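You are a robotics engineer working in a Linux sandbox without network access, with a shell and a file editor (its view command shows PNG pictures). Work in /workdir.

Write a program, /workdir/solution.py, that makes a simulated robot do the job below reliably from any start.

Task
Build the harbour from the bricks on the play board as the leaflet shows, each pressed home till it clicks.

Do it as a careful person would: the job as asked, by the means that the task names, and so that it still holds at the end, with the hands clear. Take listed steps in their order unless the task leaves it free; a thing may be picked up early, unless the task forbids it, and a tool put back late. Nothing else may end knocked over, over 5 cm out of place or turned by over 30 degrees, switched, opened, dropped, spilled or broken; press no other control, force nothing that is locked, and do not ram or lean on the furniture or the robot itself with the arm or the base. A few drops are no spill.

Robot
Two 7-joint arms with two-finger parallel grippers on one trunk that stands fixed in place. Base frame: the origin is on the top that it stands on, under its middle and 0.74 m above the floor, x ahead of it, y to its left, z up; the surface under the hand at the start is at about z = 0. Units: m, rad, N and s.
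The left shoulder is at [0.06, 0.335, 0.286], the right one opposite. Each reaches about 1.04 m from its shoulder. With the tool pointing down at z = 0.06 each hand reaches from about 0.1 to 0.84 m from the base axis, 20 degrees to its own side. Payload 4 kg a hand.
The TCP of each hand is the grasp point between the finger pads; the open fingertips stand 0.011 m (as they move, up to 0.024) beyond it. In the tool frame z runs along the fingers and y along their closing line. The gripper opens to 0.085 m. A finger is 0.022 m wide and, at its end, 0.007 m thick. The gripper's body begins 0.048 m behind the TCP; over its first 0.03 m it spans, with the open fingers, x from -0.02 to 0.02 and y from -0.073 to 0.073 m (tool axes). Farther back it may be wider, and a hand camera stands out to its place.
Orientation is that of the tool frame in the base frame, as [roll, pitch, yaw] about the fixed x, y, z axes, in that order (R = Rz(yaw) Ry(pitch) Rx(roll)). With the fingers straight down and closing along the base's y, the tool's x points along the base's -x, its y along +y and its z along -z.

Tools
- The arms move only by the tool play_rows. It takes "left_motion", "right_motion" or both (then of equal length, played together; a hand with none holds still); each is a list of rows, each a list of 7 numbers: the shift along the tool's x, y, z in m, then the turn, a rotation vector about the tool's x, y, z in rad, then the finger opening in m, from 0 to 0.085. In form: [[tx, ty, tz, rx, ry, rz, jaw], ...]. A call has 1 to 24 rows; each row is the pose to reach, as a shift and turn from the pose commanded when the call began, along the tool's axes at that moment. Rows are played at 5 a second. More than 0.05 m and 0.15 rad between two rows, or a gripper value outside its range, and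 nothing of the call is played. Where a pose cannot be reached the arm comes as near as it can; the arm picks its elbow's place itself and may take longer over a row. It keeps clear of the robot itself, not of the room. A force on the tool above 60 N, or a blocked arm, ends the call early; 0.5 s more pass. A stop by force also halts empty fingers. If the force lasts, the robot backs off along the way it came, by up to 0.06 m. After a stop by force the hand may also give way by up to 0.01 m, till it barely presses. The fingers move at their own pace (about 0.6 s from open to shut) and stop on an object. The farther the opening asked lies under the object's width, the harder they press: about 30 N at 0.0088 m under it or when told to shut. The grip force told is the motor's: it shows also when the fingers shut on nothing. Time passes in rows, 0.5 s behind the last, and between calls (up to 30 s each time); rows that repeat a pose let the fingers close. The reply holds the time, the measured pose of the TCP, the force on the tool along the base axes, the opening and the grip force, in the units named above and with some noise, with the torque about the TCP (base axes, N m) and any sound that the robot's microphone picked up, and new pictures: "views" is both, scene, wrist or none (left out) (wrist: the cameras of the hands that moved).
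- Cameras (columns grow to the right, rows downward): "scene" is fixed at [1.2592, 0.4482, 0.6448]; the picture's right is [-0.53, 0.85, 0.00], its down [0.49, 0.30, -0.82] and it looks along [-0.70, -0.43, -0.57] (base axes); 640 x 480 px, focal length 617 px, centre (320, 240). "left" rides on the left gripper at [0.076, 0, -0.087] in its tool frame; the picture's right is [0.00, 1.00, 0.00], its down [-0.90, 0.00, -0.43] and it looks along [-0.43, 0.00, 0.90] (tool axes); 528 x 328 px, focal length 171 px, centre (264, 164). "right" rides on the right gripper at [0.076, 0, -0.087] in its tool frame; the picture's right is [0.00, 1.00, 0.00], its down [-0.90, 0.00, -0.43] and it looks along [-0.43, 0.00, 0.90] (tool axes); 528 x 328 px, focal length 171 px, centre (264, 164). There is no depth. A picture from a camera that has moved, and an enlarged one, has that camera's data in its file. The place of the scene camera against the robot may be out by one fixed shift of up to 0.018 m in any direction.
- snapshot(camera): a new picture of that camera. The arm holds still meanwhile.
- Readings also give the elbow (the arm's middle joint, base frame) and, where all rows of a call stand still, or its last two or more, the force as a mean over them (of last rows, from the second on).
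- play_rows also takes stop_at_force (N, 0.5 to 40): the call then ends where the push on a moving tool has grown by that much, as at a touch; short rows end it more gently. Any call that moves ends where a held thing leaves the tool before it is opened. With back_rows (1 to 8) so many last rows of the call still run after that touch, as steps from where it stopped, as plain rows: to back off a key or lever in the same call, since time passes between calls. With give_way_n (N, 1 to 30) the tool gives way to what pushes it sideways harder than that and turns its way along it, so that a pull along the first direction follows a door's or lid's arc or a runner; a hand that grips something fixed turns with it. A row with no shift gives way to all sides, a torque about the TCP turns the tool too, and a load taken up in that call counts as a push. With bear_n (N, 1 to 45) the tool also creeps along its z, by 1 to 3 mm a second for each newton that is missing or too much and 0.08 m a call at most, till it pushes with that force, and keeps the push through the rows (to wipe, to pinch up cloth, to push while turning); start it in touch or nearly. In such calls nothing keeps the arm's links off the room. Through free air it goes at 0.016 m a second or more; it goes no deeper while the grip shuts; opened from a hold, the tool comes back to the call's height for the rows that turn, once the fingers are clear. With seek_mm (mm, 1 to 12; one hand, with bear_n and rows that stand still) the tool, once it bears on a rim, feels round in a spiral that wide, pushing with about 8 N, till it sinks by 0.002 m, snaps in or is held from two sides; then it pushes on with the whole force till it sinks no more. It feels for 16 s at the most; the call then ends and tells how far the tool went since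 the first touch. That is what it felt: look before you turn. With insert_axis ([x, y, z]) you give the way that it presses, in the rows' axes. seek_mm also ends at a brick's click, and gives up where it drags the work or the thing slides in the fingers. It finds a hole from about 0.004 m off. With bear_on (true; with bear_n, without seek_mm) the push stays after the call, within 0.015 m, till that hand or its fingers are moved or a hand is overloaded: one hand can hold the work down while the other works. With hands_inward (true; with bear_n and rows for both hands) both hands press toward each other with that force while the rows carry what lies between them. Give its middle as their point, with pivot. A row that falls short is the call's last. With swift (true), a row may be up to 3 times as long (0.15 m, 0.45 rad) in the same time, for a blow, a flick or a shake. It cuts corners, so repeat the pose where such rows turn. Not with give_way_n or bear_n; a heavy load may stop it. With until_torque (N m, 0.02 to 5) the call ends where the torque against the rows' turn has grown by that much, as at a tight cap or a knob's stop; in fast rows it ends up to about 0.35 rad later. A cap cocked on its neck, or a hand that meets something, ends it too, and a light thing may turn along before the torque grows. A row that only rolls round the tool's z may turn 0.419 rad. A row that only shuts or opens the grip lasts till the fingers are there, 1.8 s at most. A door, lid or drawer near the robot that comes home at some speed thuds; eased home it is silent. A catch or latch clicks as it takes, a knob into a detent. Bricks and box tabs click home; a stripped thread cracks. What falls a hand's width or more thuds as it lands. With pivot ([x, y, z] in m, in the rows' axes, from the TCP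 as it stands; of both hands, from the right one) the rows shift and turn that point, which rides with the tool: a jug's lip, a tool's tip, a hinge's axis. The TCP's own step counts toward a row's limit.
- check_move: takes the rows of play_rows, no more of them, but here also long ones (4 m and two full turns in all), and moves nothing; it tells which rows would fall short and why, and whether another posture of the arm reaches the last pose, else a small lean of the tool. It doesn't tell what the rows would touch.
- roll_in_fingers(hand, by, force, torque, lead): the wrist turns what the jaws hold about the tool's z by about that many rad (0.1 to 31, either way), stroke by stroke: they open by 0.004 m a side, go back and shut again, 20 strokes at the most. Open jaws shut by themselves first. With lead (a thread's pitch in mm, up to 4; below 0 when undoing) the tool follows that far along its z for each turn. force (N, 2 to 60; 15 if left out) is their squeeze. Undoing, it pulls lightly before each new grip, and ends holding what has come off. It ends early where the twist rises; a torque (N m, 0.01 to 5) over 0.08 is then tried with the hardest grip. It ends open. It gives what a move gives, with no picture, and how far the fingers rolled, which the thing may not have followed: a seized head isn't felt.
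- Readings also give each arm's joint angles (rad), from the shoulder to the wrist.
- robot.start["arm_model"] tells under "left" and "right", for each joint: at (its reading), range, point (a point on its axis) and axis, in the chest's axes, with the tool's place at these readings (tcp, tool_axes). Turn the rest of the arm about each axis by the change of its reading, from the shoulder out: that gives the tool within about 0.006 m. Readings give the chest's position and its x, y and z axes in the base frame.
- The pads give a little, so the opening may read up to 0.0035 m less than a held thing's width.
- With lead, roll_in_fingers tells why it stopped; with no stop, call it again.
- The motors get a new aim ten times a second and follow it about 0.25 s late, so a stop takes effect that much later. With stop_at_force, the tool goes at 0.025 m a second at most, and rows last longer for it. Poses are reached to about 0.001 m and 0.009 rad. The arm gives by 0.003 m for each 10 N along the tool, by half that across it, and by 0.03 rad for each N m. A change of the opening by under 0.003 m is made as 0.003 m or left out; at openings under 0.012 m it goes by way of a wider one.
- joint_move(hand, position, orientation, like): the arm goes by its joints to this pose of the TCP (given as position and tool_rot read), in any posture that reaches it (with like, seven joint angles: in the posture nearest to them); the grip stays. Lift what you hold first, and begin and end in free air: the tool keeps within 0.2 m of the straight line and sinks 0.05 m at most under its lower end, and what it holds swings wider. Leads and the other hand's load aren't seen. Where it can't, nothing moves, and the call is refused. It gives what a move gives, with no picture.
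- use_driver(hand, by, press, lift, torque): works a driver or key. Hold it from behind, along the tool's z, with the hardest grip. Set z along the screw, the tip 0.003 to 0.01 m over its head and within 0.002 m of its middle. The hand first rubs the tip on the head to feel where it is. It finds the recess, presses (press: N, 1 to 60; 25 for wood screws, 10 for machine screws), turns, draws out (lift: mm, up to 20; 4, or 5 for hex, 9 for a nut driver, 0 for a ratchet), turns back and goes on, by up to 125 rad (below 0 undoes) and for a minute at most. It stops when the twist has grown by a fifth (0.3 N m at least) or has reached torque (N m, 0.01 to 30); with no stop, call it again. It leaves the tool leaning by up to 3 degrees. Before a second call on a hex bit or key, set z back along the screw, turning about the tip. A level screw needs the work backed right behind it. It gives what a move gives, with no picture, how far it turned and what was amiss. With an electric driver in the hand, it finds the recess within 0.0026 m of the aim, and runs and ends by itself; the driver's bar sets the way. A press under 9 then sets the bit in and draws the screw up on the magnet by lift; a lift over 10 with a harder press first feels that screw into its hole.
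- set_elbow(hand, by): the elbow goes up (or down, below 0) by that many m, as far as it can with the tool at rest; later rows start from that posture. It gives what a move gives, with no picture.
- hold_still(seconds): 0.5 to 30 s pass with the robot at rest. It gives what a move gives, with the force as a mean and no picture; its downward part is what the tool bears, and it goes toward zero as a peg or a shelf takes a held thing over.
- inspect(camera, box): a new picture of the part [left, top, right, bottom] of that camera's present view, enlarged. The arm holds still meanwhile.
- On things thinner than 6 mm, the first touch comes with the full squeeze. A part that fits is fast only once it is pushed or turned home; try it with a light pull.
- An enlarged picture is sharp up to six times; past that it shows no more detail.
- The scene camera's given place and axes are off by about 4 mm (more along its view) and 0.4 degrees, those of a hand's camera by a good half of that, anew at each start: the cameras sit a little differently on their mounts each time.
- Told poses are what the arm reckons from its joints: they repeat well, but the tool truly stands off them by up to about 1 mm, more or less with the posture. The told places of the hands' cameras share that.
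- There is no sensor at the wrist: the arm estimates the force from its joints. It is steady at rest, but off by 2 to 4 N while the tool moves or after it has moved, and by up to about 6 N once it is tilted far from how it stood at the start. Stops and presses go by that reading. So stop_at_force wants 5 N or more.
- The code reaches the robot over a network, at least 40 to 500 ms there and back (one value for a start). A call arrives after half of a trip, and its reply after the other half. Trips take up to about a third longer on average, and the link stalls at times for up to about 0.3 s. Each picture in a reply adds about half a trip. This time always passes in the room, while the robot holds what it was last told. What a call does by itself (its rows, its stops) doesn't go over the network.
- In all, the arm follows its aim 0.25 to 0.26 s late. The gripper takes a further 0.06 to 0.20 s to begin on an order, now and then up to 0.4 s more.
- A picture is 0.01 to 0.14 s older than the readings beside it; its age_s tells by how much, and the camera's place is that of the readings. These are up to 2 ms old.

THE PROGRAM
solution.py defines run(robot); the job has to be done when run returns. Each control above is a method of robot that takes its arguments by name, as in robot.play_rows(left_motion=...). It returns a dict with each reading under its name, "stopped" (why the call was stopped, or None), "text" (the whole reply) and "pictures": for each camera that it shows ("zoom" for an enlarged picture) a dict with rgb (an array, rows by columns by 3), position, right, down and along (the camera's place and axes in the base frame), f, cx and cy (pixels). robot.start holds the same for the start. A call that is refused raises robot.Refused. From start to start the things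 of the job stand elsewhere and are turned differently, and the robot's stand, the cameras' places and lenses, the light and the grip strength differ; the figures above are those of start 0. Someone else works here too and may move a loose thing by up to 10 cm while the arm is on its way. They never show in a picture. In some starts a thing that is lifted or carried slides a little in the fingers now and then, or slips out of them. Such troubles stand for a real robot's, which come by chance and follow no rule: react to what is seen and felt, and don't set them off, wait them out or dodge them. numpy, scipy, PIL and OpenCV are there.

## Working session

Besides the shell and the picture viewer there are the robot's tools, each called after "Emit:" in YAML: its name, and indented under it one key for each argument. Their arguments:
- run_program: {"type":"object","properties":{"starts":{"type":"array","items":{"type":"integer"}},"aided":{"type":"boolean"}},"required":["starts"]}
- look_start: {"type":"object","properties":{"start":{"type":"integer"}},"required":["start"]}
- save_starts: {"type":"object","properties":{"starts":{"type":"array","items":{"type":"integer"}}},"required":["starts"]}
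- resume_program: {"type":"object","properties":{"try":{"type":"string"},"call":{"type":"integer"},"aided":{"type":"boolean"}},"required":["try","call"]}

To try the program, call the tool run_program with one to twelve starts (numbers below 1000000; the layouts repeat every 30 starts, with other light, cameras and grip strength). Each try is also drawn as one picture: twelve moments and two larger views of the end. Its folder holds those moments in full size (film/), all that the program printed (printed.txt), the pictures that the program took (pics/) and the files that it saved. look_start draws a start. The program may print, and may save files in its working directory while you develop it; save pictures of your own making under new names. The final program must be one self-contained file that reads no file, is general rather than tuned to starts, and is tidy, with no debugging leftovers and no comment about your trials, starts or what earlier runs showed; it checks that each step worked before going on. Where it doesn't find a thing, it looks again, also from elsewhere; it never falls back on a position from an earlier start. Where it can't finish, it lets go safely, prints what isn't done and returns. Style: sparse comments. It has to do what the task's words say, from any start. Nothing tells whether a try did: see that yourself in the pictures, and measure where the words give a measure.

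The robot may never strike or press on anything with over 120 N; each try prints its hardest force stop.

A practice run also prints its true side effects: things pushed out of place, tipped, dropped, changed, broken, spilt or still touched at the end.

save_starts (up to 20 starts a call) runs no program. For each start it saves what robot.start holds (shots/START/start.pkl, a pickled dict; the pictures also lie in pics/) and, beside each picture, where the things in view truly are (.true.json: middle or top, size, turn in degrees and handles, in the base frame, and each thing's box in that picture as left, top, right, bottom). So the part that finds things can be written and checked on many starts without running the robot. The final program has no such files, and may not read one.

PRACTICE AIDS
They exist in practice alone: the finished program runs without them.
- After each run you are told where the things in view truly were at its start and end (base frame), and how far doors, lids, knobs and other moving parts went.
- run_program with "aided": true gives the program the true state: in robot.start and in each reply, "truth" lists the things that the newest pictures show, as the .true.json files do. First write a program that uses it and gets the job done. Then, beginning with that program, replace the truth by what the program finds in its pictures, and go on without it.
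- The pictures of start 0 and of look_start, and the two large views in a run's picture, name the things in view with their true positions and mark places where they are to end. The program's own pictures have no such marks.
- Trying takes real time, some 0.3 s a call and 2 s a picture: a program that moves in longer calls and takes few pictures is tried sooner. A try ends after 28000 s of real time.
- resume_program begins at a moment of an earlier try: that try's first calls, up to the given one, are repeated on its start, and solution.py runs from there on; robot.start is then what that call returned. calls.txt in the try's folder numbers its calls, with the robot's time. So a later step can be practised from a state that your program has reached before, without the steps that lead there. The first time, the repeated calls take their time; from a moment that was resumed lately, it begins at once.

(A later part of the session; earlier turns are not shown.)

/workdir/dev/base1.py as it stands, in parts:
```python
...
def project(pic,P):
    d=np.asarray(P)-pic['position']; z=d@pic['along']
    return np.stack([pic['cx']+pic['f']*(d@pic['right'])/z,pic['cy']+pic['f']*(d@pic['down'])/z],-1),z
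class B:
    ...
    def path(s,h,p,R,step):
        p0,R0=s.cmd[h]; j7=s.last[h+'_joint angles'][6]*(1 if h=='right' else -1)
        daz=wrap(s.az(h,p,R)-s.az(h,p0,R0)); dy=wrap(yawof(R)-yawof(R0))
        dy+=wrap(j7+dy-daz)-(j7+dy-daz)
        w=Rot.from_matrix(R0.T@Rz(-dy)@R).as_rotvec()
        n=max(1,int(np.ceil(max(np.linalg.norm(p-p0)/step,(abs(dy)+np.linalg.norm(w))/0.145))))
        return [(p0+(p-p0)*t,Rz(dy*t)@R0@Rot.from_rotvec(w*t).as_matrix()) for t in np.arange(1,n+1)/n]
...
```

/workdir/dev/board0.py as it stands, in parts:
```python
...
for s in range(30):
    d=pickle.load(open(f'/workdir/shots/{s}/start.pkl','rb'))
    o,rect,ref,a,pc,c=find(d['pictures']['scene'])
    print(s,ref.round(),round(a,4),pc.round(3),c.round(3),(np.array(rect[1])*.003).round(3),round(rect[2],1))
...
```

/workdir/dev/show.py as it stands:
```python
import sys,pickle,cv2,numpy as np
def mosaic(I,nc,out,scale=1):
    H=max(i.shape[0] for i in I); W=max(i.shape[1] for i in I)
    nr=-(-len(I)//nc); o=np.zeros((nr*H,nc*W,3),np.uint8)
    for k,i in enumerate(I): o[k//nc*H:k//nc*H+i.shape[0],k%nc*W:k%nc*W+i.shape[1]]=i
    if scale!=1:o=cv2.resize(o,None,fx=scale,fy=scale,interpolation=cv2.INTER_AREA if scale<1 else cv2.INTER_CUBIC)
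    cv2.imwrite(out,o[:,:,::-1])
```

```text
truly, at the end (base frame, m): blue base plate middle [0.633, -0.042, 0.014], turned -11.0 degrees; grey two-by-four brick middle [0.478, 0.123, 0.021], turned -175.0 degrees; grey two-by-four brick middle [0.623, -0.275, 0.021], turned -15.0 degrees; grey two-by-four brick middle [0.706, 0.266, 0.021], turned -71.0 degrees; red two-by-four brick middle [0.629, 0.341, 0.02], turned 83.0 degrees; yellow two-by-four brick middle [0.455, -0.361, 0.021], turned 119.0 degrees; white round brick middle [0.501, 0.337, 0.017], turned 141.0 degrees; red two-by-four brick middle [0.434, -0.2, 0.021], turned -11.0 degrees; red round brick middle [0.535, -0.444, 0.016], turned -180.0 degrees; green two-by-two sloped brick middle [0.689, -0.448, 0.017], turned 154.0 degrees; green two-by-two sloped brick middle [0.658, -0.202, 0.021], turned 17.0 degrees; black two-by-two sloped brick middle [0.533, -0.379, 0.021], turned 167.0 degrees; black two-by-two sloped brick middle [0.568, 0.262, 0.021], turned 63.0 degrees; white round brick middle [0.605, -0.399, 0.021], turned -153.0 degrees; yellow two-by-two brick middle [0.57, 0.105, 0.021], turned -51.0 degrees; red two-by-two building plate middle [0.53, -0.232, 0.014], turned 156.0 degrees
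------------------------------------------------------------------------------------------------------------------------------------------------------------------------------------------------------------------------------------------------------------------------------------------------------------------------------------------------------------------------------------------------------------------------------------------------------------------------------------------------------------------------------------------------------------------------------------------------------------------------------------------------------------------------------------------------------------------------------------------------------------------------------------------------------------------------------------------------------------------------------------------------------------------------------------------------------------------------------------------------------------------------------------------------------------------------------------------------------------------------------------------------------------------------------------------------------------------------------------------------------------------------------------------------------------------------------------------------------------------------------------------------------------------------------------------------------------------------------------------------------------------------------------------------------------------------------------------------------------------------------------------------------------------------------------------------------------------------------------------------------------------------------------------------------------------------------------------------------------------------------------------------------------------------------------------------------------------------------------------------------------------------------------------------------------------------------------------------------------------------------------------------------------------------------------------------------------------------------------------------------------------------------------------------------------------------------------------------------------------------------------------------------------------------------------------------------------------------------------------------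---------------------------------------------------------------------------------------------------

start 4: the program ran to its end; ended at 34 s after 38 calls; force stops 0; side effects: none; picture: runs/008_start4/film.png
truly, at the start (base frame, m): blue base plate middle [0.476, -0.023, 0.014], turned 110.0 degrees; grey two-by-four brick middle [0.585, 0.343, 0.021], turned -5.0 degrees; grey two-by-four brick middle [0.557, -0.198, 0.021], turned 74.0 degrees; grey two-by-four brick middle [0.511, 0.394, 0.019], turned -93.0 degrees; red two-by-four brick middle [0.446, 0.337, 0.021], turned -64.0 degrees; yellow two-by-four brick middle [0.39, -0.245, 0.021], turned 55.0 degrees; white round brick middle [0.616, 0.249, 0.021], turned 12.0 degrees; red two-by-four brick middle [0.377, -0.342, 0.021], turned -98.0 degrees; red round brick middle [0.463, -0.236, 0.021], turned -14.0 degrees; green two-by-two sloped brick middle [0.619, -0.147, 0.021], turned 163.0 degrees; green two-by-two sloped brick middle [0.611, -0.396, 0.017], turned 8.0 degrees; black two-by-two sloped brick middle [0.5, -0.293, 0.021], turned -90.0 degrees; black two-by-two sloped brick middle [0.56, 0.161, 0.021], turned 89.0 degrees; white round brick middle [0.481, -0.368, 0.021], turned 7.0 degrees; yellow two-by-two brick middle [0.506, 0.264, 0.021], turned -107.0 degrees; red two-by-two building plate middle [0.677, -0.288, 0.012], turned 0.0 degrees
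truly, at the end (base frame, m): blue base plate middle [0.476, -0.023, 0.014], turned 110.0 degrees; grey two-by-four brick middle [0.585, 0.343, 0.021], turned -5.0 degrees; grey two-by-four brick middle [0.557, -0.198, 0.021], turned 74.0 degrees; grey two-by-four brick middle [0.511, 0.394, 0.019], turned -93.0 degrees; red two-by-four brick middle [0.446, 0.337, 0.021], turned -64.0 degrees; yellow two-by-four brick middle [0.39, -0.245, 0.021], turned 55.0 degrees; white round brick middle [0.616, 0.249, 0.021], turned 12.0 degrees; red two-by-four brick middle [0.377, -0.342, 0.021], turned -98.0 degrees; red round brick middle [0.463, -0.236, 0.021], turned -14.0 degrees; green two-by-two sloped brick middle [0.619, -0.147, 0.021], turned 163.0 degrees; green two-by-two sloped brick middle [0.611, -0.396, 0.017], turned 8.0 degrees; black two-by-two sloped brick middle [0.5, -0.293, 0.021], turned -90.0 degrees; black two-by-two sloped brick middle [0.56, 0.161, 0.021], turned 89.0 degrees; white round brick middle [0.481, -0.368, 0.021], turned 7.0 degrees; yellow two-by-two brick middle [0.506, 0.264, 0.021], turned -107.0 degrees; red two-by-two building plate middle [0.677, -0.288, 0.012], turned 0.0 degrees
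------------------------------------------------------------------------------------------------------------------------------------------------------------------------------------------------------------------------------------------------------------------------------------------------------------------------------------------------------------------------------------------------------------------------------------------------------------------------------------------------------------------------------------------------------------------------------------------------------------------------------------------------------------------------------------------------------------------------------------------------------------------------------------------------------------------------------------------------------------------------------------------------------------------------------------------------------------------------------------------------------------------------------------------------------------------------------------------------------------------------------------------------------------------------------------------------------------------------------------------------------------------------------------------------------------------------------------------------------------------------------------------------------------------------------------------------------------------------------------------------------------------------------------------------------------------------------------------------------------------------------------------------------------------------------------------------------------------------------------------------------------------------------------------------------------------------------------------------------------------------------------------------------------------------------------------------------------------------------------------------------------------------------------------------------------------------------------------------------------------------------------------------------------------------------------------------------------------------------------------------------------------------------------------------------------------------------------------------------------------------------------------------------------------------------------------------------------------------------------------------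---------------------------------------------------------------------------------------------------

start 6: the program ran to its end; ended at 30 s after 38 calls; force stops 0; side effects: none; picture: runs/008_start6/film.png
truly, at the start (base frame, m): blue base plate middle [0.431, 0.431, 0.014], turned 45.0 degrees; grey two-by-four brick middle [0.335, 0.634, 0.021], turned -103.0 degrees; grey two-by-four brick middle [0.576, 0.191, 0.021], turned 134.0 degrees; grey two-by-four brick middle [0.24, 0.754, 0.021], turned 28.0 degrees; red two-by-four brick middle [0.124, 0.697, 0.017], turned -176.0 degrees; yellow two-by-four brick middle [0.523, 0.149, 0.021], turned -126.0 degrees; white round brick middle [0.301, 0.712, 0.021], turned 165.0 degrees; red two-by-four brick middle [0.578, 0.089, 0.021], turned 180.0 degrees; red round brick middle [0.6, 0.367, 0.021], turned -18.0 degrees; green two-by-two sloped brick middle [0.683, 0.28, 0.021], turned -2.0 degrees; green two-by-two sloped brick middle [0.632, 0.141, 0.021], turned 135.0 degrees; black two-by-two sloped brick middle [0.511, 0.223, 0.021], turned -14.0 degrees; black two-by-two sloped brick middle [0.29, 0.556, 0.021], turned -156.0 degrees; white round brick middle [0.605, 0.248, 0.021], turned -58.0 degrees; yellow two-by-two brick middle [0.203, 0.646, 0.021], turned 174.0 degrees; red two-by-two building plate middle [0.766, 0.202, 0.011], turned -149.0 degrees
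truly, at the end (base frame, m): blue base plate middle [0.431, 0.431, 0.014], turned 45.0 degrees; grey two-by-four brick middle [0.335, 0.634, 0.021], turned -103.0 degrees; grey two-by-four brick middle [0.576, 0.191, 0.021], turned 134.0 degrees; grey two-by-four brick middle [0.24, 0.754, 0.021], turned 28.0 degrees; red two-by-four brick middle [0.124, 0.697, 0.017], turned -176.0 degrees; yellow two-by-four brick middle [0.523, 0.149, 0.021], turned -126.0 degrees; white round brick middle [0.301, 0.712, 0.021], turned 165.0 degrees; red two-by-four brick middle [0.578, 0.089, 0.021], turned 180.0 degrees; red round brick middle [0.6, 0.367, 0.021], turned -18.0 degrees; green two-by-two sloped brick middle [0.683, 0.28, 0.021], turned -2.0 degrees; green two-by-two sloped brick middle [0.632, 0.141, 0.021], turned 135.0 degrees; black two-by-two sloped brick middle [0.511, 0.223, 0.021], turned -14.0 degrees; black two-by-two sloped brick middle [0.29, 0.556, 0.021], turned -156.0 degrees; white round brick middle [0.605, 0.248, 0.021], turned -58.0 degrees; yellow two-by-two brick middle [0.203, 0.646, 0.021], turned 174.0 degrees; red two-by-two building plate middle [0.766, 0.202, 0.011], turned -149.0 degrees
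------------------------------------------------------------------------------------------------------------------------------------------------------------------------------------------------------------------------------------------------------------------------------------------------------------------------------------------------------------------------------------------------------------------------------------------------------------------------------------------------------------------------------------------------------------------------------------------------------------------------------------------------------------------------------------------------------------------------------------------------------------------------------------------------------------------------------------------------------------------------------------------------------------------------------------------------------------------------------------------------------------------------------------------------------------------------------------------------------------------------------------------------------------------------------------------------------------------------------------------------------------------------------------------------------------------------------------------------------------------------------------------------------------------------------------------------------------------------------------------------------------------------------------------------------------------------------------------------------------------------------------------------------------------------------------------------------------------------------------------------------------------------------------------------------------------------------------------------------------------------------------------------------------------------------------------------------------------------------------------------------------------------------------------------------------------------------------------------------------------------------------------------------------------------------------------------------------------------------------------------------------------------------------------------------------------------------------------------------------------------------------------------------------------------------------------------------------------------------------------------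---------------------------------------------------------------------------------------------------

start 8: the program ran to its end; ended at 38 s after 38 calls; force stops 0; side effects: none; picture: runs/008_start8/film.png
truly, at the start (base frame, m): blue base plate middle [0.647, -0.04, 0.014], turned 11.0 degrees; grey two-by-four brick middle [0.545, 0.175, 0.021], turned 1.0 degrees; grey two-by-four brick middle [0.627, -0.201, 0.021], turned -81.0 degrees; grey two-by-four brick middle [0.656, 0.293, 0.021], turned -129.0 degrees; red two-by-four brick middle [0.509, 0.237, 0.021], turned -146.0 degrees; yellow two-by-four brick middle [0.432, -0.233, 0.021], turned -165.0 degrees; white round brick middle [0.531, 0.317, 0.021], turned -119.0 degrees; red two-by-four brick middle [0.483, -0.323, 0.021], turned 78.0 degrees; red round brick middle [0.68, -0.386, 0.021], turned -146.0 degrees; green two-by-two sloped brick middle [0.515, -0.448, 0.017], turned 2.0 degrees; green two-by-two sloped brick middle [0.726, -0.199, 0.019], turned -144.0 degrees; black two-by-two sloped brick middle [0.518, -0.253, 0.021], turned 97.0 degrees; black two-by-two sloped brick middle [0.612, 0.225, 0.021], turned 105.0 degrees; white round brick middle [0.621, -0.453, 0.012], turned -54.0 degrees; yellow two-by-two brick middle [0.58, 0.351, 0.016], turned 95.0 degrees; red two-by-two building plate middle [0.568, -0.449, 0.01], turned 0.0 degrees
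truly, at the end (base frame, m): blue base plate middle [0.647, -0.04, 0.014], turned 11.0 degrees; grey two-by-four brick middle [0.545, 0.175, 0.021], turned 1.0 degrees; grey two-by-four brick middle [0.627, -0.201, 0.021], turned -81.0 degrees; grey two-by-four brick middle [0.656, 0.293, 0.021], turned -129.0 degrees; red two-by-four brick middle [0.509, 0.237, 0.021], turned -146.0 degrees; yellow two-by-four brick middle [0.432, -0.233, 0.021], turned -165.0 degrees; white round brick middle [0.531, 0.317, 0.021], turned -119.0 degrees; red two-by-four brick middle [0.483, -0.323, 0.021], turned 78.0 degrees; red round brick middle [0.68, -0.386, 0.021], turned -146.0 degrees; green two-by-two sloped brick middle [0.515, -0.448, 0.017], turned 2.0 degrees; green two-by-two sloped brick middle [0.726, -0.199, 0.019], turned -144.0 degrees; black two-by-two sloped brick middle [0.518, -0.253, 0.021], turned 97.0 degrees; black two-by-two sloped brick middle [0.612, 0.225, 0.021], turned 105.0 degrees; white round brick middle [0.621, -0.453, 0.012], turned -54.0 degrees; yellow two-by-two brick middle [0.58, 0.351, 0.016], turned 95.0 degrees; red two-by-two building plate middle [0.568, -0.449, 0.01], turned 0.0 degrees
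------------------------------------------------------------------------------------------------------------------------------------------------------------------------------------------------------------------------------------------------------------------------------------------------------------------------------------------------------------------------------------------------------------------------------------------------------------------------------------------------------------------------------------------------------------------------------------------------------------------------------------------------------------------------------------------------------------------------------------------------------------------------------------------------------------------------------------------------------------------------------------------------------------------------------------------------------------------------------------------------------------------------------------------------------------------------------------------------------------------------------------------------------------------------------------------------------------------------------------------------------------------------------------------------------------------------------------------------------------------------------------------------------------------------------------------------------------------------------------------------------------------------------------------------------------------------------------------------------------------------------------------------------------------------------------------------------------------------------------------------------------------------------------------------------------------------------------------------------------------------------------------------------------------------------------------------------------------------------------------------------------------------------------------------------------------------------------------------------------------------------------------------------------------------------------------------------------------------------------------------------------------------------------------------------------------------------------------------------------------------------------------------------------------------------------------------------------------------------------------------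---------------------------------------------------------------------------------------------------

start 11: the program ran to its end; ended at 33 s after 38 calls; force stops 0; side effects: none; picture: runs/008_start11/film.png
truly, at the start (base frame, m): blue base plate middle [0.604, -0.044, 0.014], turned -145.0 degrees; grey two-by-four brick middle [0.489, 0.333, 0.021], turned -137.0 degrees; grey two-by-four brick middle [0.543, -0.272, 0.021], turned 89.0 degrees; grey two-by-four brick middle [0.635, 0.331, 0.021], turned -79.0 degrees; red two-by-four brick middle [0.708, 0.399, 0.018], turned 22.0 degrees; yellow two-by-four brick middle [0.481, -0.24, 0.021], turned -87.0 degrees; white round brick middle [0.539, 0.164, 0.021], turned -107.0 degrees; red two-by-four brick middle [0.439, -0.124, 0.021], turned 14.0 degrees; red round brick middle [0.721, -0.208, 0.017], turned -133.0 degrees; green two-by-two sloped brick middle [0.676, -0.347, 0.021], turned 33.0 degrees; green two-by-two sloped brick middle [0.518, -0.398, 0.017], turned 10.0 degrees; black two-by-two sloped brick middle [0.547, -0.188, 0.021], turned 93.0 degrees; black two-by-two sloped brick middle [0.691, 0.294, 0.021], turned -2.0 degrees; white round brick middle [0.65, -0.234, 0.021], turned 168.0 degrees; yellow two-by-two brick middle [0.562, 0.391, 0.019], turned -48.0 degrees; red two-by-two building plate middle [0.422, -0.377, 0.014], turned -150.0 degrees
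truly, at the end (base frame, m): blue base plate middle [0.604, -0.044, 0.014], turned -145.0 degrees; grey two-by-four brick middle [0.489, 0.333, 0.021], turned -137.0 degrees; grey two-by-four brick middle [0.543, -0.272, 0.021], turned 89.0 degrees; grey two-by-four brick middle [0.635, 0.331, 0.021], turned -79.0 degrees; red two-by-four brick middle [0.708, 0.399, 0.018], turned 22.0 degrees; yellow two-by-four brick middle [0.481, -0.24, 0.021], turned -87.0 degrees; white round brick middle [0.539, 0.164, 0.021], turned -107.0 degrees; red two-by-four brick middle [0.439, -0.124, 0.021], turned 14.0 degrees; red round brick middle [0.721, -0.208, 0.017], turned -133.0 degrees; green two-by-two sloped brick middle [0.676, -0.347, 0.021], turned 33.0 degrees; green two-by-two sloped brick middle [0.518, -0.398, 0.017], turned 10.0 degrees; black two-by-two sloped brick middle [0.547, -0.188, 0.021], turned 93.0 degrees; black two-by-two sloped brick middle [0.691, 0.294, 0.021], turned -2.0 degrees; white round brick middle [0.65, -0.234, 0.021], turned 168.0 degrees; yellow two-by-two brick middle [0.562, 0.391, 0.019], turned -48.0 degrees; red two-by-two building plate middle [0.422, -0.377, 0.014], turned -150.0 degrees
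------------------------------------------------------------------------------------------------------------------------------------------------------------------------------------------------------------------------------------------------------------------------------------------------------------------------------------------------------------------------------------------------------------------------------------------------------------------------------------------------------------------------------------------------------------------------------------------------------------------------------------------------------------------------------------------------------------------------------------------------------------------------------------------------------------------------------------------------------------------------------------------------------------------------------------------------------------------------------------------------------------------------------------------------------------------------------------------------------------------------------------------------------------------------------------------------------------------------------------------------------------------------------------------------------------------------------------------------------------------------------------------------------------------------------------------------------------------------------------------------------------------------------------------------------------------------------------------------------------------------------------------------------------------------------------------------------------------------------------------------------------------------------------------------------------------------------------------------------------------------------------------------------------------------------------------------------------------------------------------------------------------------------------------------------------------------------------------------------------------------------------------------------------------------------------------------------------------------------------------------------------------------------------------------------------------------------------------------------------------------------------------------------------------------------------------------------------------------------------------------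---------------------------------------------------------------------------------------------------

start 12: the program ran to its end; ended at 33 s after 38 calls; force stops 0; side effects: none; picture: runs/008_start12/film.png
truly, at the start (base frame, m): blue base plate middle [0.571, -0.064, 0.014], turned 15.0 degrees; grey two-by-four brick middle [0.696, 0.397, 0.018], turned -29.0 degrees; grey two-by-four brick middle [0.481, -0.399, 0.016], turned 0.0 degrees; grey two-by-four brick middle [0.673, 0.309, 0.021], turned 90.0 degrees; red two-by-four brick middle [0.57, 0.393, 0.019], turned -102.0 degrees; yellow two-by-four brick middle [0.481, -0.24, 0.021], turned -87.0 degrees; white round brick middle [0.495, 0.378, 0.021], turned 116.0 degrees; red two-by-four brick middle [0.477, -0.315, 0.021], turned -28.0 degrees; red round brick middle [0.709, -0.265, 0.021], turned -134.0 degrees; green two-by-two sloped brick middle [0.717, -0.157, 0.021], turned -132.0 degrees; green two-by-two sloped brick middle [0.547, -0.347, 0.021], turned 90.0 degrees; black two-by-two sloped brick middle [0.637, -0.221, 0.021], turned 135.0 degrees; black two-by-two sloped brick middle [0.562, 0.156, 0.021], turned 0.0 degrees; white round brick middle [0.624, -0.284, 0.021], turned -71.0 degrees; yellow two-by-two brick middle [0.589, 0.228, 0.021], turned 44.0 degrees; red two-by-two building plate middle [0.563, -0.281, 0.014], turned -80.0 degrees
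truly, at the end (base frame, m): blue base plate middle [0.571, -0.064, 0.014], turned 15.0 degrees; grey two-by-four brick middle [0.696, 0.397, 0.018], turned -29.0 degrees; grey two-by-four brick middle [0.481, -0.399, 0.016], turned 0.0 degrees; grey two-by-four brick middle [0.673, 0.309, 0.021], turned 90.0 degrees; red two-by-four brick middle [0.57, 0.393, 0.019], turned -102.0 degrees; yellow two-by-four brick middle [0.481, -0.24, 0.021], turned -87.0 degrees; white round brick middle [0.495, 0.378, 0.021], turned 116.0 degrees; red two-by-four brick middle [0.477, -0.315, 0.021], turned -28.0 degrees; red round brick middle [0.709, -0.265, 0.021], turned -134.0 degrees; green two-by-two sloped brick middle [0.717, -0.157, 0.021], turned -132.0 degrees; green two-by-two sloped brick middle [0.547, -0.347, 0.021], turned 90.0 degrees; black two-by-two sloped brick middle [0.637, -0.221, 0.021], turned 135.0 degrees; black two-by-two sloped brick middle [0.562, 0.156, 0.021], turned 0.0 degrees; white round brick middle [0.624, -0.284, 0.021], turned -71.0 degrees; yellow two-by-two brick middle [0.589, 0.228, 0.021], turned 44.0 degrees; red two-by-two building plate middle [0.563, -0.281, 0.014], turned -80.0 degrees
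------------------------------------------------------------------------------------------------------------------------------------------------------------------------------------------------------------------------------------------------------------------------------------------------------------------------------------------------------------------------------------------------------------------------------------------------------------------------------------------------------------------------------------------------------------------------------------------------------------------------------------------------------------------------------------------------------------------------------------------------------------------------------------------------------------------------------------------------------------------------------------------------------------------------------------------------------------------------------------------------------------------------------------------------------------------------------------------------------------------------------------------------------------------------------------------------------------------------------------------------------------------------------------------------------------------------------------------------------------------------------------------------------------------------------------------------------------------------------------------------------------------------------------------------------------------------------------------------------------------------------------------------------------------------------------------------------------------------------------------------------------------------------------------------------------------------------------------------------------------------------------------------------------------------------------------------------------------------------------------------------------------------------------------------------------------------------------------------------------------------------------------------------------------------------------------------------------------------------------------------------------------------------------------------------------------------------------------------------------------------------------------------------------------------------------------------------------------------------------------------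---------------------------------------------------------------------------------------------------

start 16: the program ran to its end; ended at 29 s after 35 calls; force stops 0; side effects: none; picture: runs/008_start16/film.png
truly, at the start (base frame, m): blue base plate middle [0.453, 0.305, 0.014], turned 56.0 degrees; grey two-by-four brick middle [0.208, 0.495, 0.021], turned -138.0 degrees; grey two-by-four brick middle [0.576, 0.121, 0.021], turned 134.0 degrees; grey two-by-four brick middle [0.112, 0.584, 0.021], turned -116.0 degrees; red two-by-four brick middle [0.235, 0.66, 0.021], turned -153.0 degrees; yellow two-by-four brick middle [0.461, 0.103, 0.021], turned 46.0 degrees; white round brick middle [0.135, 0.506, 0.021], turned 51.0 degrees; red two-by-four brick middle [0.569, -0.025, 0.021], turned 170.0 degrees; red round brick middle [0.68, 0.255, 0.021], turned 34.0 degrees; green two-by-two sloped brick middle [0.619, 0.279, 0.021], turned 117.0 degrees; green two-by-two sloped brick middle [0.619, 0.057, 0.021], turned 55.0 degrees; black two-by-two sloped brick middle [0.542, 0.214, 0.021], turned 145.0 degrees; black two-by-two sloped brick middle [0.298, 0.508, 0.021], turned -140.0 degrees; white round brick middle [0.614, 0.151, 0.021], turned 58.0 degrees; yellow two-by-two brick middle [0.181, 0.42, 0.021], turned 78.0 degrees; red two-by-two building plate middle [0.658, 0.189, 0.014], turned 130.0 degrees
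truly, at the end (base frame, m): blue base plate middle [0.453, 0.305, 0.014], turned 56.0 degrees; grey two-by-four brick middle [0.208, 0.495, 0.021], turned -138.0 degrees; grey two-by-four brick middle [0.576, 0.121, 0.021], turned 134.0 degrees; grey two-by-four brick middle [0.112, 0.584, 0.021], turned -116.0 degrees; red two-by-four brick middle [0.235, 0.66, 0.021], turned -153.0 degrees; yellow two-by-four brick middle [0.461, 0.103, 0.021], turned 46.0 degrees; white round brick middle [0.135, 0.506, 0.021], turned 51.0 degrees; red two-by-four brick middle [0.569, -0.025, 0.021], turned 170.0 degrees; red round brick middle [0.68, 0.255, 0.021], turned 34.0 degrees; green two-by-two sloped brick middle [0.619, 0.279, 0.021], turned 117.0 degrees; green two-by-two sloped brick middle [0.619, 0.057, 0.021], turned 55.0 degrees; black two-by-two sloped brick middle [0.542, 0.214, 0.021], turned 145.0 degrees; black two-by-two sloped brick middle [0.298, 0.508, 0.021], turned -140.0 degrees; white round brick middle [0.614, 0.151, 0.021], turned 58.0 degrees; yellow two-by-two brick middle [0.181, 0.42, 0.021], turned 78.0 degrees; red two-by-two building plate middle [0.658, 0.189, 0.014], turned 130.0 degrees
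------------------------------------------------------------------------------------------------------------------------------------------------------------------------------------------------------------------------------------------------------------------------------------------------------------------------------------------------------------------------------------------------------------------------------------------------------------------------------------------------------------------------------------------------------------------------------------------------------------------------------------------------------------------------------------------------------------------------------------------------------------------------------------------------------------------------------------------------------------------------------------------------------------------------------------------------------------------------------------------------------------------------------------------------------------------------------------------------------------------------------------------------------------------------------------------------------------------------------------------------------------------------------------------------------------------------------------------------------------------------------------------------------------------------------------------------------------------------------------------------------------------------------------------------------------------------------------------------------------------------------------------------------------------------------------------------------------------------------------------------------------------------------------------------------------------------------------------------------------------------------------------------------------------------------------------------------------------------------------------------------------------------------------------------------------------------------------------------------------------------------------------------------------------------------------------------------------------------------------------------------------------------------------------------------------------------------------------------------------------------------------------------------------------------------------------------------------------------------------------------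---------------------------------------------------------------------------------------------------

start 20: the program ran to its end; ended at 29 s after 35 calls; force stops 0; side effects: none; picture: runs/008_start20/film.png
truly, at the start (base frame, m): blue base plate middle [0.396, 0.383, 0.014], turned -164.0 degrees; grey two-by-four brick middle [0.167, 0.622, 0.021], turned 53.0 degrees; grey two-by-four brick middle [0.672, 0.344, 0.021], turned 36.0 degrees; grey two-by-four brick middle [0.148, 0.701, 0.019], turned 21.0 degrees; red two-by-four brick middle [0.104, 0.595, 0.021], turned 130.0 degrees; yellow two-by-four brick middle [0.455, 0.17, 0.021], turned 12.0 degrees; white round brick middle [0.31, 0.528, 0.021], turned -157.0 degrees; red two-by-four brick middle [0.536, 0.132, 0.021], turned -26.0 degrees; red round brick middle [0.633, 0.097, 0.021], turned 16.0 degrees; green two-by-two sloped brick middle [0.744, 0.181, 0.017], turned 43.0 degrees; green two-by-two sloped brick middle [0.55, 0.31, 0.021], turned 148.0 degrees; black two-by-two sloped brick middle [0.605, 0.386, 0.021], turned -45.0 degrees; black two-by-two sloped brick middle [0.163, 0.518, 0.021], turned 102.0 degrees; white round brick middle [0.585, 0.017, 0.012], turned 135.0 degrees; yellow two-by-two brick middle [0.221, 0.482, 0.021], turned 143.0 degrees; red two-by-two building plate middle [0.693, 0.28, 0.014], turned -169.0 degrees
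truly, at the end (base frame, m): blue base plate middle [0.396, 0.383, 0.014], turned -164.0 degrees; grey two-by-four brick middle [0.167, 0.622, 0.021], turned 53.0 degrees; grey two-by-four brick middle [0.672, 0.344, 0.021], turned 36.0 degrees; grey two-by-four brick middle [0.148, 0.701, 0.019], turned 21.0 degrees; red two-by-four brick middle [0.104, 0.595, 0.021], turned 130.0 degrees; yellow two-by-four brick middle [0.455, 0.17, 0.021], turned 12.0 degrees; white round brick middle [0.31, 0.528, 0.021], turned -157.0 degrees; red two-by-four brick middle [0.536, 0.132, 0.021], turned -26.0 degrees; red round brick middle [0.633, 0.097, 0.021], turned 16.0 degrees; green two-by-two sloped brick middle [0.744, 0.181, 0.017], turned 43.0 degrees; green two-by-two sloped brick middle [0.55, 0.31, 0.021], turned 148.0 degrees; black two-by-two sloped brick middle [0.605, 0.386, 0.021], turned -45.0 degrees; black two-by-two sloped brick middle [0.163, 0.518, 0.021], turned 102.0 degrees; white round brick middle [0.585, 0.017, 0.012], turned 135.0 degrees; yellow two-by-two brick middle [0.221, 0.482, 0.021], turned 143.0 degrees; red two-by-two building plate middle [0.693, 0.28, 0.014], turned -169.0 degrees
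------------------------------------------------------------------------------------------------------------------------------------------------------------------------------------------------------------------------------------------------------------------------------------------------------------------------------------------------------------------------------------------------------------------------------------------------------------------------------------------------------------------------------------------------------------------------------------------------------------------------------------------------------------------------------------------------------------------------------------------------------------------------------------------------------------------------------------------------------------------------------------------------------------------------------------------------------------------------------------------------------------------------------------------------------------------------------------------------------------------------------------------------------------------------------------------------------------------------------------------------------------------------------------------------------------------------------------------------------------------------------------------------------------------------------------------------------------------------------------------------------------------------------------------------------------------------------------------------------------------------------------------------------------------------------------------------------------------------------------------------------------------------------------------------------------------------------------------------------------------------------------------------------------------------------------------------------------------------------------------------------------------------------------------------------------------------------------------------------------------------------------------------------------------------------------------------------------------------------------------------------------------------------------------------------------------------------------------------------------------------------------------------------------------------------------------------------------------------------------------------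---------------------------------------------------------------------------------------------------

start 24: the program ran to its end; ended at 31 s after 38 calls; force stops 0; side effects: none; picture: runs/008_start24/film.png
truly, at the start (base frame, m): blue base plate middle [0.631, 0.015, 0.014], turned -112.0 degrees; grey two-by-four brick middle [0.549, 0.396, 0.019], turned 44.0 degrees; grey two-by-four brick middle [0.543, -0.272, 0.021], turned 89.0 degrees; grey two-by-four brick middle [0.673, 0.309, 0.021], turned 90.0 degrees; red two-by-four brick middle [0.708, 0.403, 0.018], turned -49.0 degrees; yellow two-by-four brick middle [0.449, -0.204, 0.021], turned 16.0 degrees; white round brick middle [0.58, 0.221, 0.021], turned 145.0 degrees; red two-by-four brick middle [0.483, -0.364, 0.021], turned 172.0 degrees; red round brick middle [0.397, -0.373, 0.021], turned 111.0 degrees; green two-by-two sloped brick middle [0.607, -0.193, 0.021], turned 85.0 degrees; green two-by-two sloped brick middle [0.547, -0.347, 0.021], turned 90.0 degrees; black two-by-two sloped brick middle [0.716, -0.295, 0.021], turned -13.0 degrees; black two-by-two sloped brick middle [0.606, 0.316, 0.021], turned -154.0 degrees; white round brick middle [0.728, -0.216, 0.017], turned -162.0 degrees; yellow two-by-two brick middle [0.478, 0.157, 0.021], turned -173.0 degrees; red two-by-two building plate middle [0.599, -0.275, 0.014], turned -132.0 degrees
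truly, at the end (base frame, m): blue base plate middle [0.631, 0.015, 0.014], turned -112.0 degrees; grey two-by-four brick middle [0.549, 0.396, 0.019], turned 44.0 degrees; grey two-by-four brick middle [0.543, -0.272, 0.021], turned 89.0 degrees; grey two-by-four brick middle [0.673, 0.309, 0.021], turned 90.0 degrees; red two-by-four brick middle [0.708, 0.403, 0.018], turned -49.0 degrees; yellow two-by-four brick middle [0.449, -0.204, 0.021], turned 16.0 degrees; white round brick middle [0.58, 0.221, 0.021], turned 145.0 degrees; red two-by-four brick middle [0.483, -0.364, 0.021], turned 172.0 degrees; red round brick middle [0.397, -0.373, 0.021], turned 111.0 degrees; green two-by-two sloped brick middle [0.607, -0.193, 0.021], turned 85.0 degrees; green two-by-two sloped brick middle [0.547, -0.347, 0.021], turned 90.0 degrees; black two-by-two sloped brick middle [0.716, -0.295, 0.021], turned -13.0 degrees; black two-by-two sloped brick middle [0.606, 0.316, 0.021], turned -154.0 degrees; white round brick middle [0.728, -0.216, 0.017], turned -162.0 degrees; yellow two-by-two brick middle [0.478, 0.157, 0.021], turned -173.0 degrees; red two-by-two building plate middle [0.599, -0.275, 0.014], turned -132.0 degrees
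------------------------------------------------------------------------------------------------------------------------------------------------------------------------------------------------------------------------------------------------------------------------------------------------------------------------------------------------------------------------------------------------------------------------------------------------------------------------------------------------------------------------------------------------------------------------------------------------------------------------------------------------------------------------------------------------------------------------------------------------------------------------------------------------------------------------------------------------------------------------------------------------------------------------------------------------------------------------------------------------------------------------------------------------------------------------------------------------------------------------------------------------------------------------------------------------------------------------------------------------------------------------------------------------------------------------------------------------------------------------------------------------------------------------------------------------------------------------------------------------------------------------------------------------------------------------------------------------------------------------------------------------------------------------------------------------------------------------------------------------------------------------------------------------------------------------------------------------------------------------------------------------------------------------------------------------------------------------------------------------------------------------------------------------------------------------------------------------------------------------------------------------------------------------------------------------------------------------------------------------------------------------------------------------------------------------------------------------------------------------------------------------------------------------------------------------------------------------------------------------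---------------------------------------------------------------------------------------------------

start 26: the program ran to its end; ended at 29 s after 38 calls; force stops 0; side effects: none; picture: runs/008_start26/film.png
truly, at the start (base frame, m): blue base plate middle [0.607, 0.002, 0.014], turned -34.0 degrees; grey two-by-four brick middle [0.609, 0.307, 0.021], turned -91.0 degrees; grey two-by-four brick middle [0.717, -0.185, 0.021], turned 83.0 degrees; grey two-by-four brick middle [0.675, 0.344, 0.021], turned -119.0 degrees; red two-by-four brick middle [0.507, 0.359, 0.021], turned 119.0 degrees; yellow two-by-four brick middle [0.449, -0.229, 0.021], turned -155.0 degrees; white round brick middle [0.53, 0.28, 0.021], turned -156.0 degrees; red two-by-four brick middle [0.436, -0.363, 0.021], turned 29.0 degrees; red round brick middle [0.667, -0.226, 0.021], turned 175.0 degrees; green two-by-two sloped brick middle [0.659, -0.16, 0.021], turned 40.0 degrees; green two-by-two sloped brick middle [0.517, -0.398, 0.018], turned 112.0 degrees; black two-by-two sloped brick middle [0.54, -0.264, 0.021], turned 47.0 degrees; black two-by-two sloped brick middle [0.587, 0.171, 0.021], turned 129.0 degrees; white round brick middle [0.601, -0.27, 0.021], turned 150.0 degrees; yellow two-by-two brick middle [0.601, 0.393, 0.019], turned 26.0 degrees; red two-by-two building plate middle [0.725, -0.328, 0.013], turned -63.0 degrees
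truly, at the end (base frame, m): blue base plate middle [0.607, 0.002, 0.014], turned -34.0 degrees; grey two-by-four brick middle [0.609, 0.307, 0.021], turned -91.0 degrees; grey two-by-four brick middle [0.717, -0.185, 0.021], turned 83.0 degrees; grey two-by-four brick middle [0.675, 0.344, 0.021], turned -119.0 degrees; red two-by-four brick middle [0.507, 0.359, 0.021], turned 119.0 degrees; yellow two-by-four brick middle [0.449, -0.229, 0.021], turned -155.0 degrees; white round brick middle [0.53, 0.28, 0.021], turned -156.0 degrees; red two-by-four brick middle [0.436, -0.363, 0.021], turned 29.0 degrees; red round brick middle [0.667, -0.226, 0.021], turned 175.0 degrees; green two-by-two sloped brick middle [0.659, -0.16, 0.021], turned 40.0 degrees; green two-by-two sloped brick middle [0.517, -0.398, 0.018], turned 112.0 degrees; black two-by-two sloped brick middle [0.54, -0.264, 0.021], turned 47.0 degrees; black two-by-two sloped brick middle [0.587, 0.171, 0.021], turned 129.0 degrees; white round brick middle [0.601, -0.27, 0.021], turned 150.0 degrees; yellow two-by-two brick middle [0.601, 0.393, 0.019], turned 26.0 degrees; red two-by-two building plate middle [0.725, -0.328, 0.013], turned -63.0 degrees
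------------------------------------------------------------------------------------------------------------------------------------------------------------------------------------------------------------------------------------------------------------------------------------------------------------------------------------------------------------------------------------------------------------------------------------------------------------------------------------------------------------------------------------------------------------------------------------------------------------------------------------------------------------------------------------------------------------------------------------------------------------------------------------------------------------------------------------------------------------------------------------------------------------------------------------------------------------------------------------------------------------------------------------------------------------------------------------------------------------------------------------------------------------------------------------------------------------------------------------------------------------------------------------------------------------------------------------------------------------------------------------------------------------------------------------------------------------------------------------------------------------------------------------------------------------------------------------------------------------------------------------------------------------------------------------------------------------------------------------------------------------------------------------------------------------------------------------------------------------------------------------------------------------------------------------------------------------------------------------------------------------------------------------------------------------------------------------------------------------------------------------------------------------------------------------------------------------------------------------------------------------------------------------------------------------------------------------------------------------------------------------------------------------------------------------------------------------------------------------------------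---------------------------------------------------------------------------------------------------
```

```bash
cd /workdir; python3 - <<'E'
import sys; sys.path.insert(0,'dev')
from show import *
ref=cv2.imread('runs/003_start0/pics/002_zoom.png')
import json
j=json.load(open('runs/003_start0/pics/002_zoom.json'))
k=j['f']/617.3
src=np.float32([[688,74],[1066,177],[934,497],[594,346]])/2
src=(src-[320,240])*k+[j['cx'],j['cy']]
H=cv2.getPerspectiveTransform(np.float32(src),np.float32([[0,0],[300,0],[300,240],[0,240]]))
T=cv2.warpPerspective(ref,H,(300,240),flags=cv2.INTER_AREA)
sift=cv2.SIFT_create(); k0,d0=sift.detectAndCompute(cv2.resize(T,None,fx=2,fy=2),None)
I=[]
for s in range(30):
    im=pickle.load(open(f'shots/{s}/start.pkl','rb'))['pictures']['scene']['rgb']
    im2=cv2.resize(im,None,fx=3,fy=3,interpolation=cv2.INTER_CUBIC)
    k1,d1=sift.detectAndCompute(im2[:,:,::-1].copy(),None)
    m=[a for a,b in cv2.BFMatcher().knnMatch(d0,d1,k=2) if a.distance<0.85*b.distance]
    Hh,inl=cv2.findHomography(np.float32([k1[a.trainIdx].pt for a in m]),np.float32([k0[a.queryIdx].pt for a in m])/2,cv2.RANSAC,2,maxIters=50000)
    o=cv2.warpPerspective(im2,Hh,(300,240)); cv2.putText(o,str(s),(250,20),0,.7,(255,0,0),2); I.append(o)
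mosaic(I,6,'v/l.png')
E
```

```text
(no output)
```

View /workdir/v/l.png

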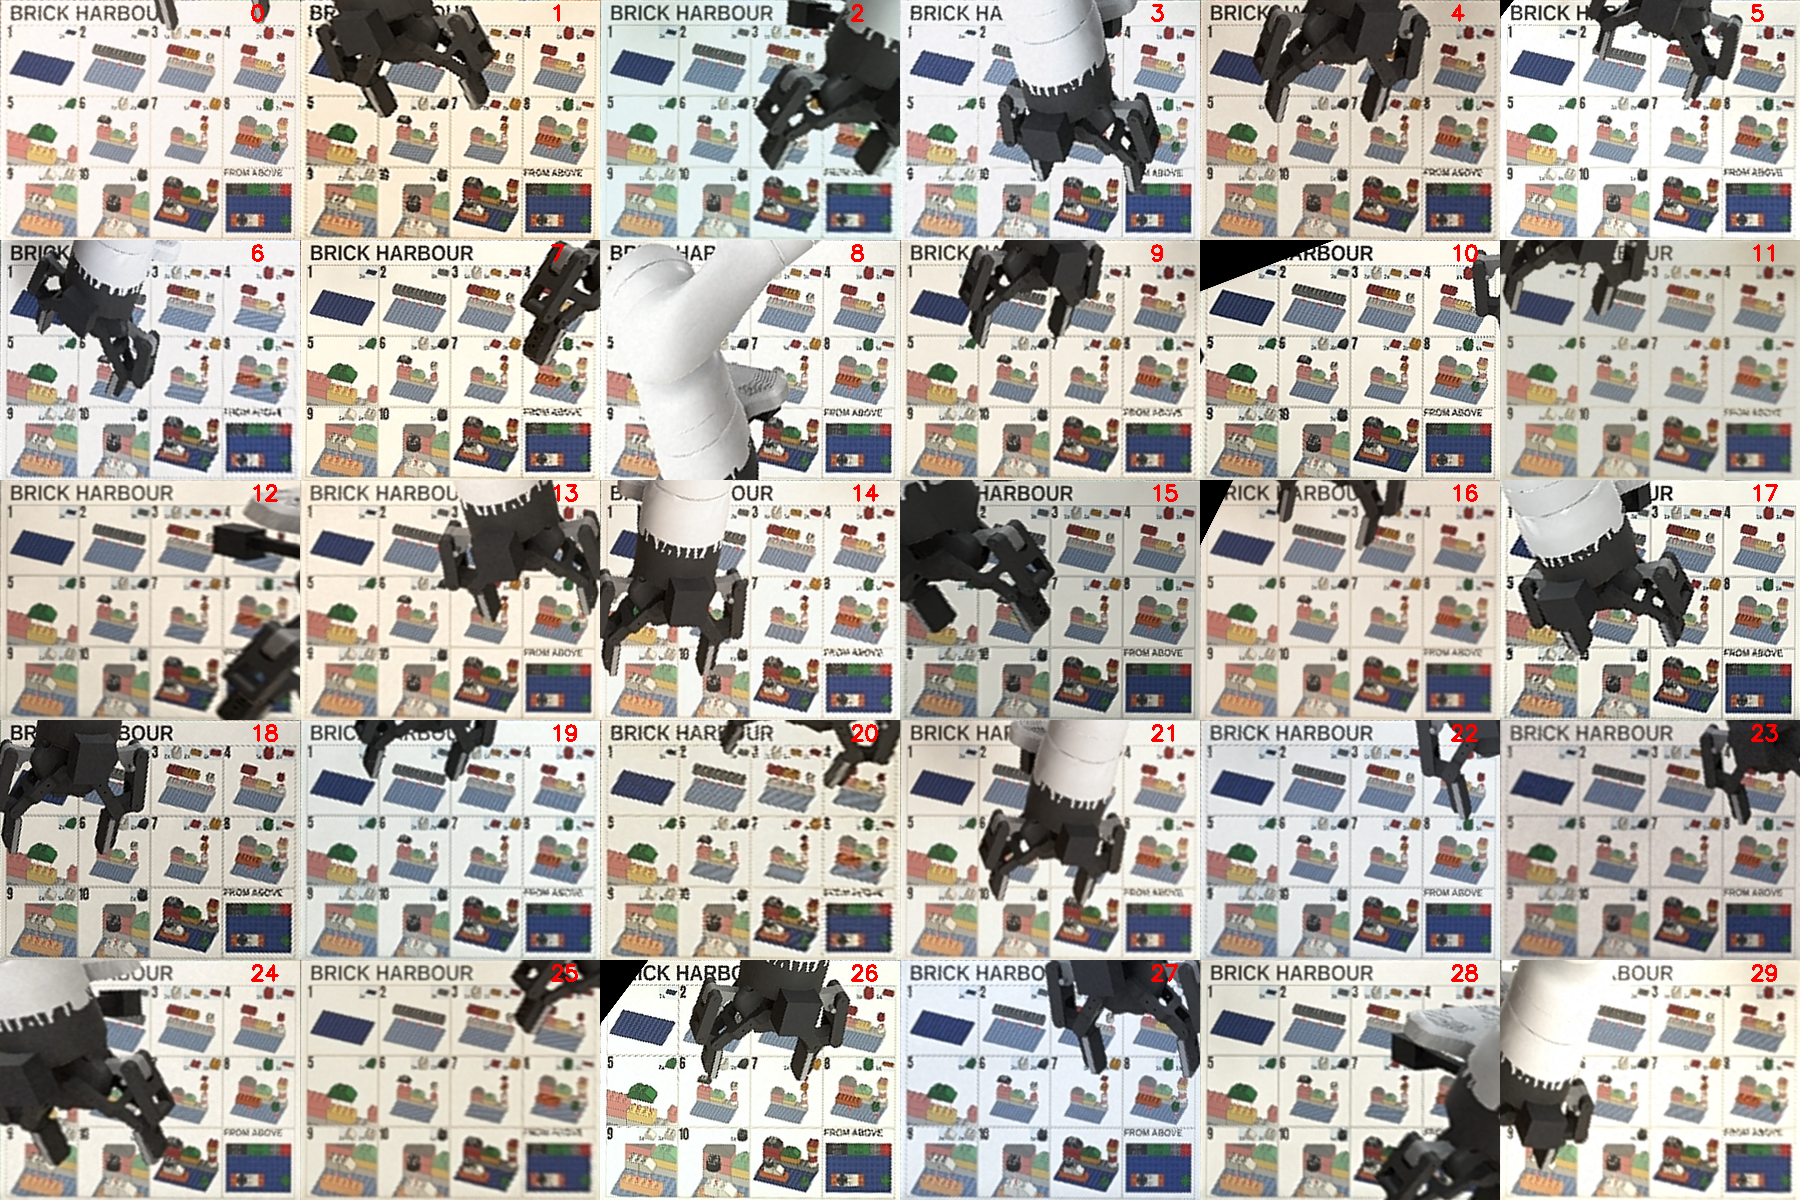

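```bash
cd /workdir
cat > dev/stats.py <<'E'
import sys,glob; sys.path.insert(0,'dev')
from show import *
from base1 import project
import collections
S=collections.defaultdict(list)
for f in sorted(glob.glob('runs/00[78]_*/data.pkl')):
    D=pickle.load(open(f,'rb')); c,u,v=D['board']
    for p in D['pics']:
        if p['tag'] not in('half','tile','close'):continue
        pic=p['pic']; im=cv2.GaussianBlur(pic['rgb'],(0,0),1).astype(float)
        def samp(P):
            uv,z=project(pic,P); ok=(uv[:,0]>0)&(uv[:,0]<527)&(uv[:,1]>0)&(uv[:,1]<327)&(z>0); uv=uv[ok].astype(int)
            return im[uv[:,1],uv[:,0]]
        g=np.random.uniform(-1,1,(20000,2))
        b=samp(c+g[:,:1]*0.35*u+g[:,1:]*0.13*v+[0,0,.009])
        if len(b)<100: continue
        hs=cv2.cvtColor(b[None].astype(np.float32)/255,cv2.COLOR_RGB2HSV)[0]
        b=b[(hs[:,0]>25)&(hs[:,0]<65)&(hs[:,1]>.12)&(hs[:,1]<.55)]
        if len(b)<50:continue
        ref=np.median(b,0); S['ref'].append(ref[None])
        gain=np.array([.90,.80,.60])/ref
        S['board'].append(b[:300]*gain)
        m=samp(c+g[:,:1]*0.35*u-(0.185+0.01*g[:,1:])*v)
        if len(m)>50:S['mat'].append(m[:300]*gain)
        for t in D['truth']:
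            x=samp(np.array(t['centre'])+np.c_[g[:100]*.009,np.full(100,.004)])
            if len(x):S[t['name'].split()[0]].append(x*gain)
I=np.full((700,1500,3),255,np.uint8)
col=dict(board=(200,170,100),mat=(120,200,170),blue=(0,0,255),grey=(128,128,128),red=(255,0,0),yellow=(255,200,0),white=(255,0,255),green=(0,140,0),black=(0,0,0))
r=np.concatenate(S.pop('ref')); print(np.percentile(r,[0,5,50,95,100],axis=0)); print(np.percentile(r/r[:,1:2],[0,5,50,95,100],axis=0))
for k,x in S.items():
    x=np.concatenate(x); x=x[np.random.permutation(len(x))[:6000]]
    L=np.log(x+.04); a=L[:,0]-L[:,1]; b=L[:,2]-L[:,1]
    print(k,np.percentile(a,[2,50,98]).round(2),np.percentile(b,[2,50,98]).round(2),np.percentile(x.max(1),[2,25,50,75,98]).round(2))
    for aa,bb,vv in zip(a,b,x.max(1)):
        cv2.circle(I,(int(380+aa*250),int(400-bb*250)),0,col[k],-1)
        cv2.circle(I,(int(1200+bb*250),int(690-vv*500)),0,col[k],-1)
for t in np.arange(-1.5,1.6,.25):
    cv2.putText(I,'%.2g'%t,(int(380+t*250),695),0,.4,(0,0,0)); cv2.putText(I,'%.2g'%t,(0,int(400-t*250)),0,.4,(0,0,0)); cv2.putText(I,'%.2g'%t,(int(1200+t*250),695),0,.4,(0,0,0))
mosaic([I],1,'v/l.png')
E
python3 dev/stats.py
```

```text
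[[163.5 142.  103.5]
 [202.7 176.  128.4]
 [234.  207.  156. ]
 [254.  245.3 192. ]
 [255.  254.  212. ]]
[[1.     1.     0.6885]
 [1.0355 1.     0.7069]
 [1.1187 1.     0.7576]
 [1.1972 1.     0.8098]
 [1.2359 1.     0.8346]]
board [0.05 0.11 0.18] [-0.31 -0.26 -0.19] [0.55 0.86 0.9  0.92 0.97]
mat [-0.2  -0.14  0.15] [-0.31 -0.2  -0.16] [0.42 0.55 0.6  0.77 0.95]
blue [-0.56 -0.28 -0.12] [0.32 0.51 0.69] [0.36 0.56 0.62 0.65 0.73]
grey [-0.04 -0.01  0.09] [-0.03 -0.    0.02] [0.35 0.51 0.57 0.62 0.72]
red [0.55 1.03 1.55] [-0.17 -0.05 -0.01] [0.45 0.66 0.72 0.78 0.9 ]
white [-0.02  0.01  0.11] [-0.08 -0.05  0.01] [0.6  0.85 0.9  0.92 1.02]
black [-0.04  0.02  0.14] [-0.16 -0.02  0.02] [0.15 0.19 0.23 0.29 0.41]
yellow [0.22 0.31 0.41] [-1.89 -1.05 -0.69] [0.56 0.79 0.84 0.88 0.95]
green [-1.16 -0.77 -0.23] [-0.72 -0.55 -0.2 ] [0.37 0.51 0.57 0.61 0.84]
```

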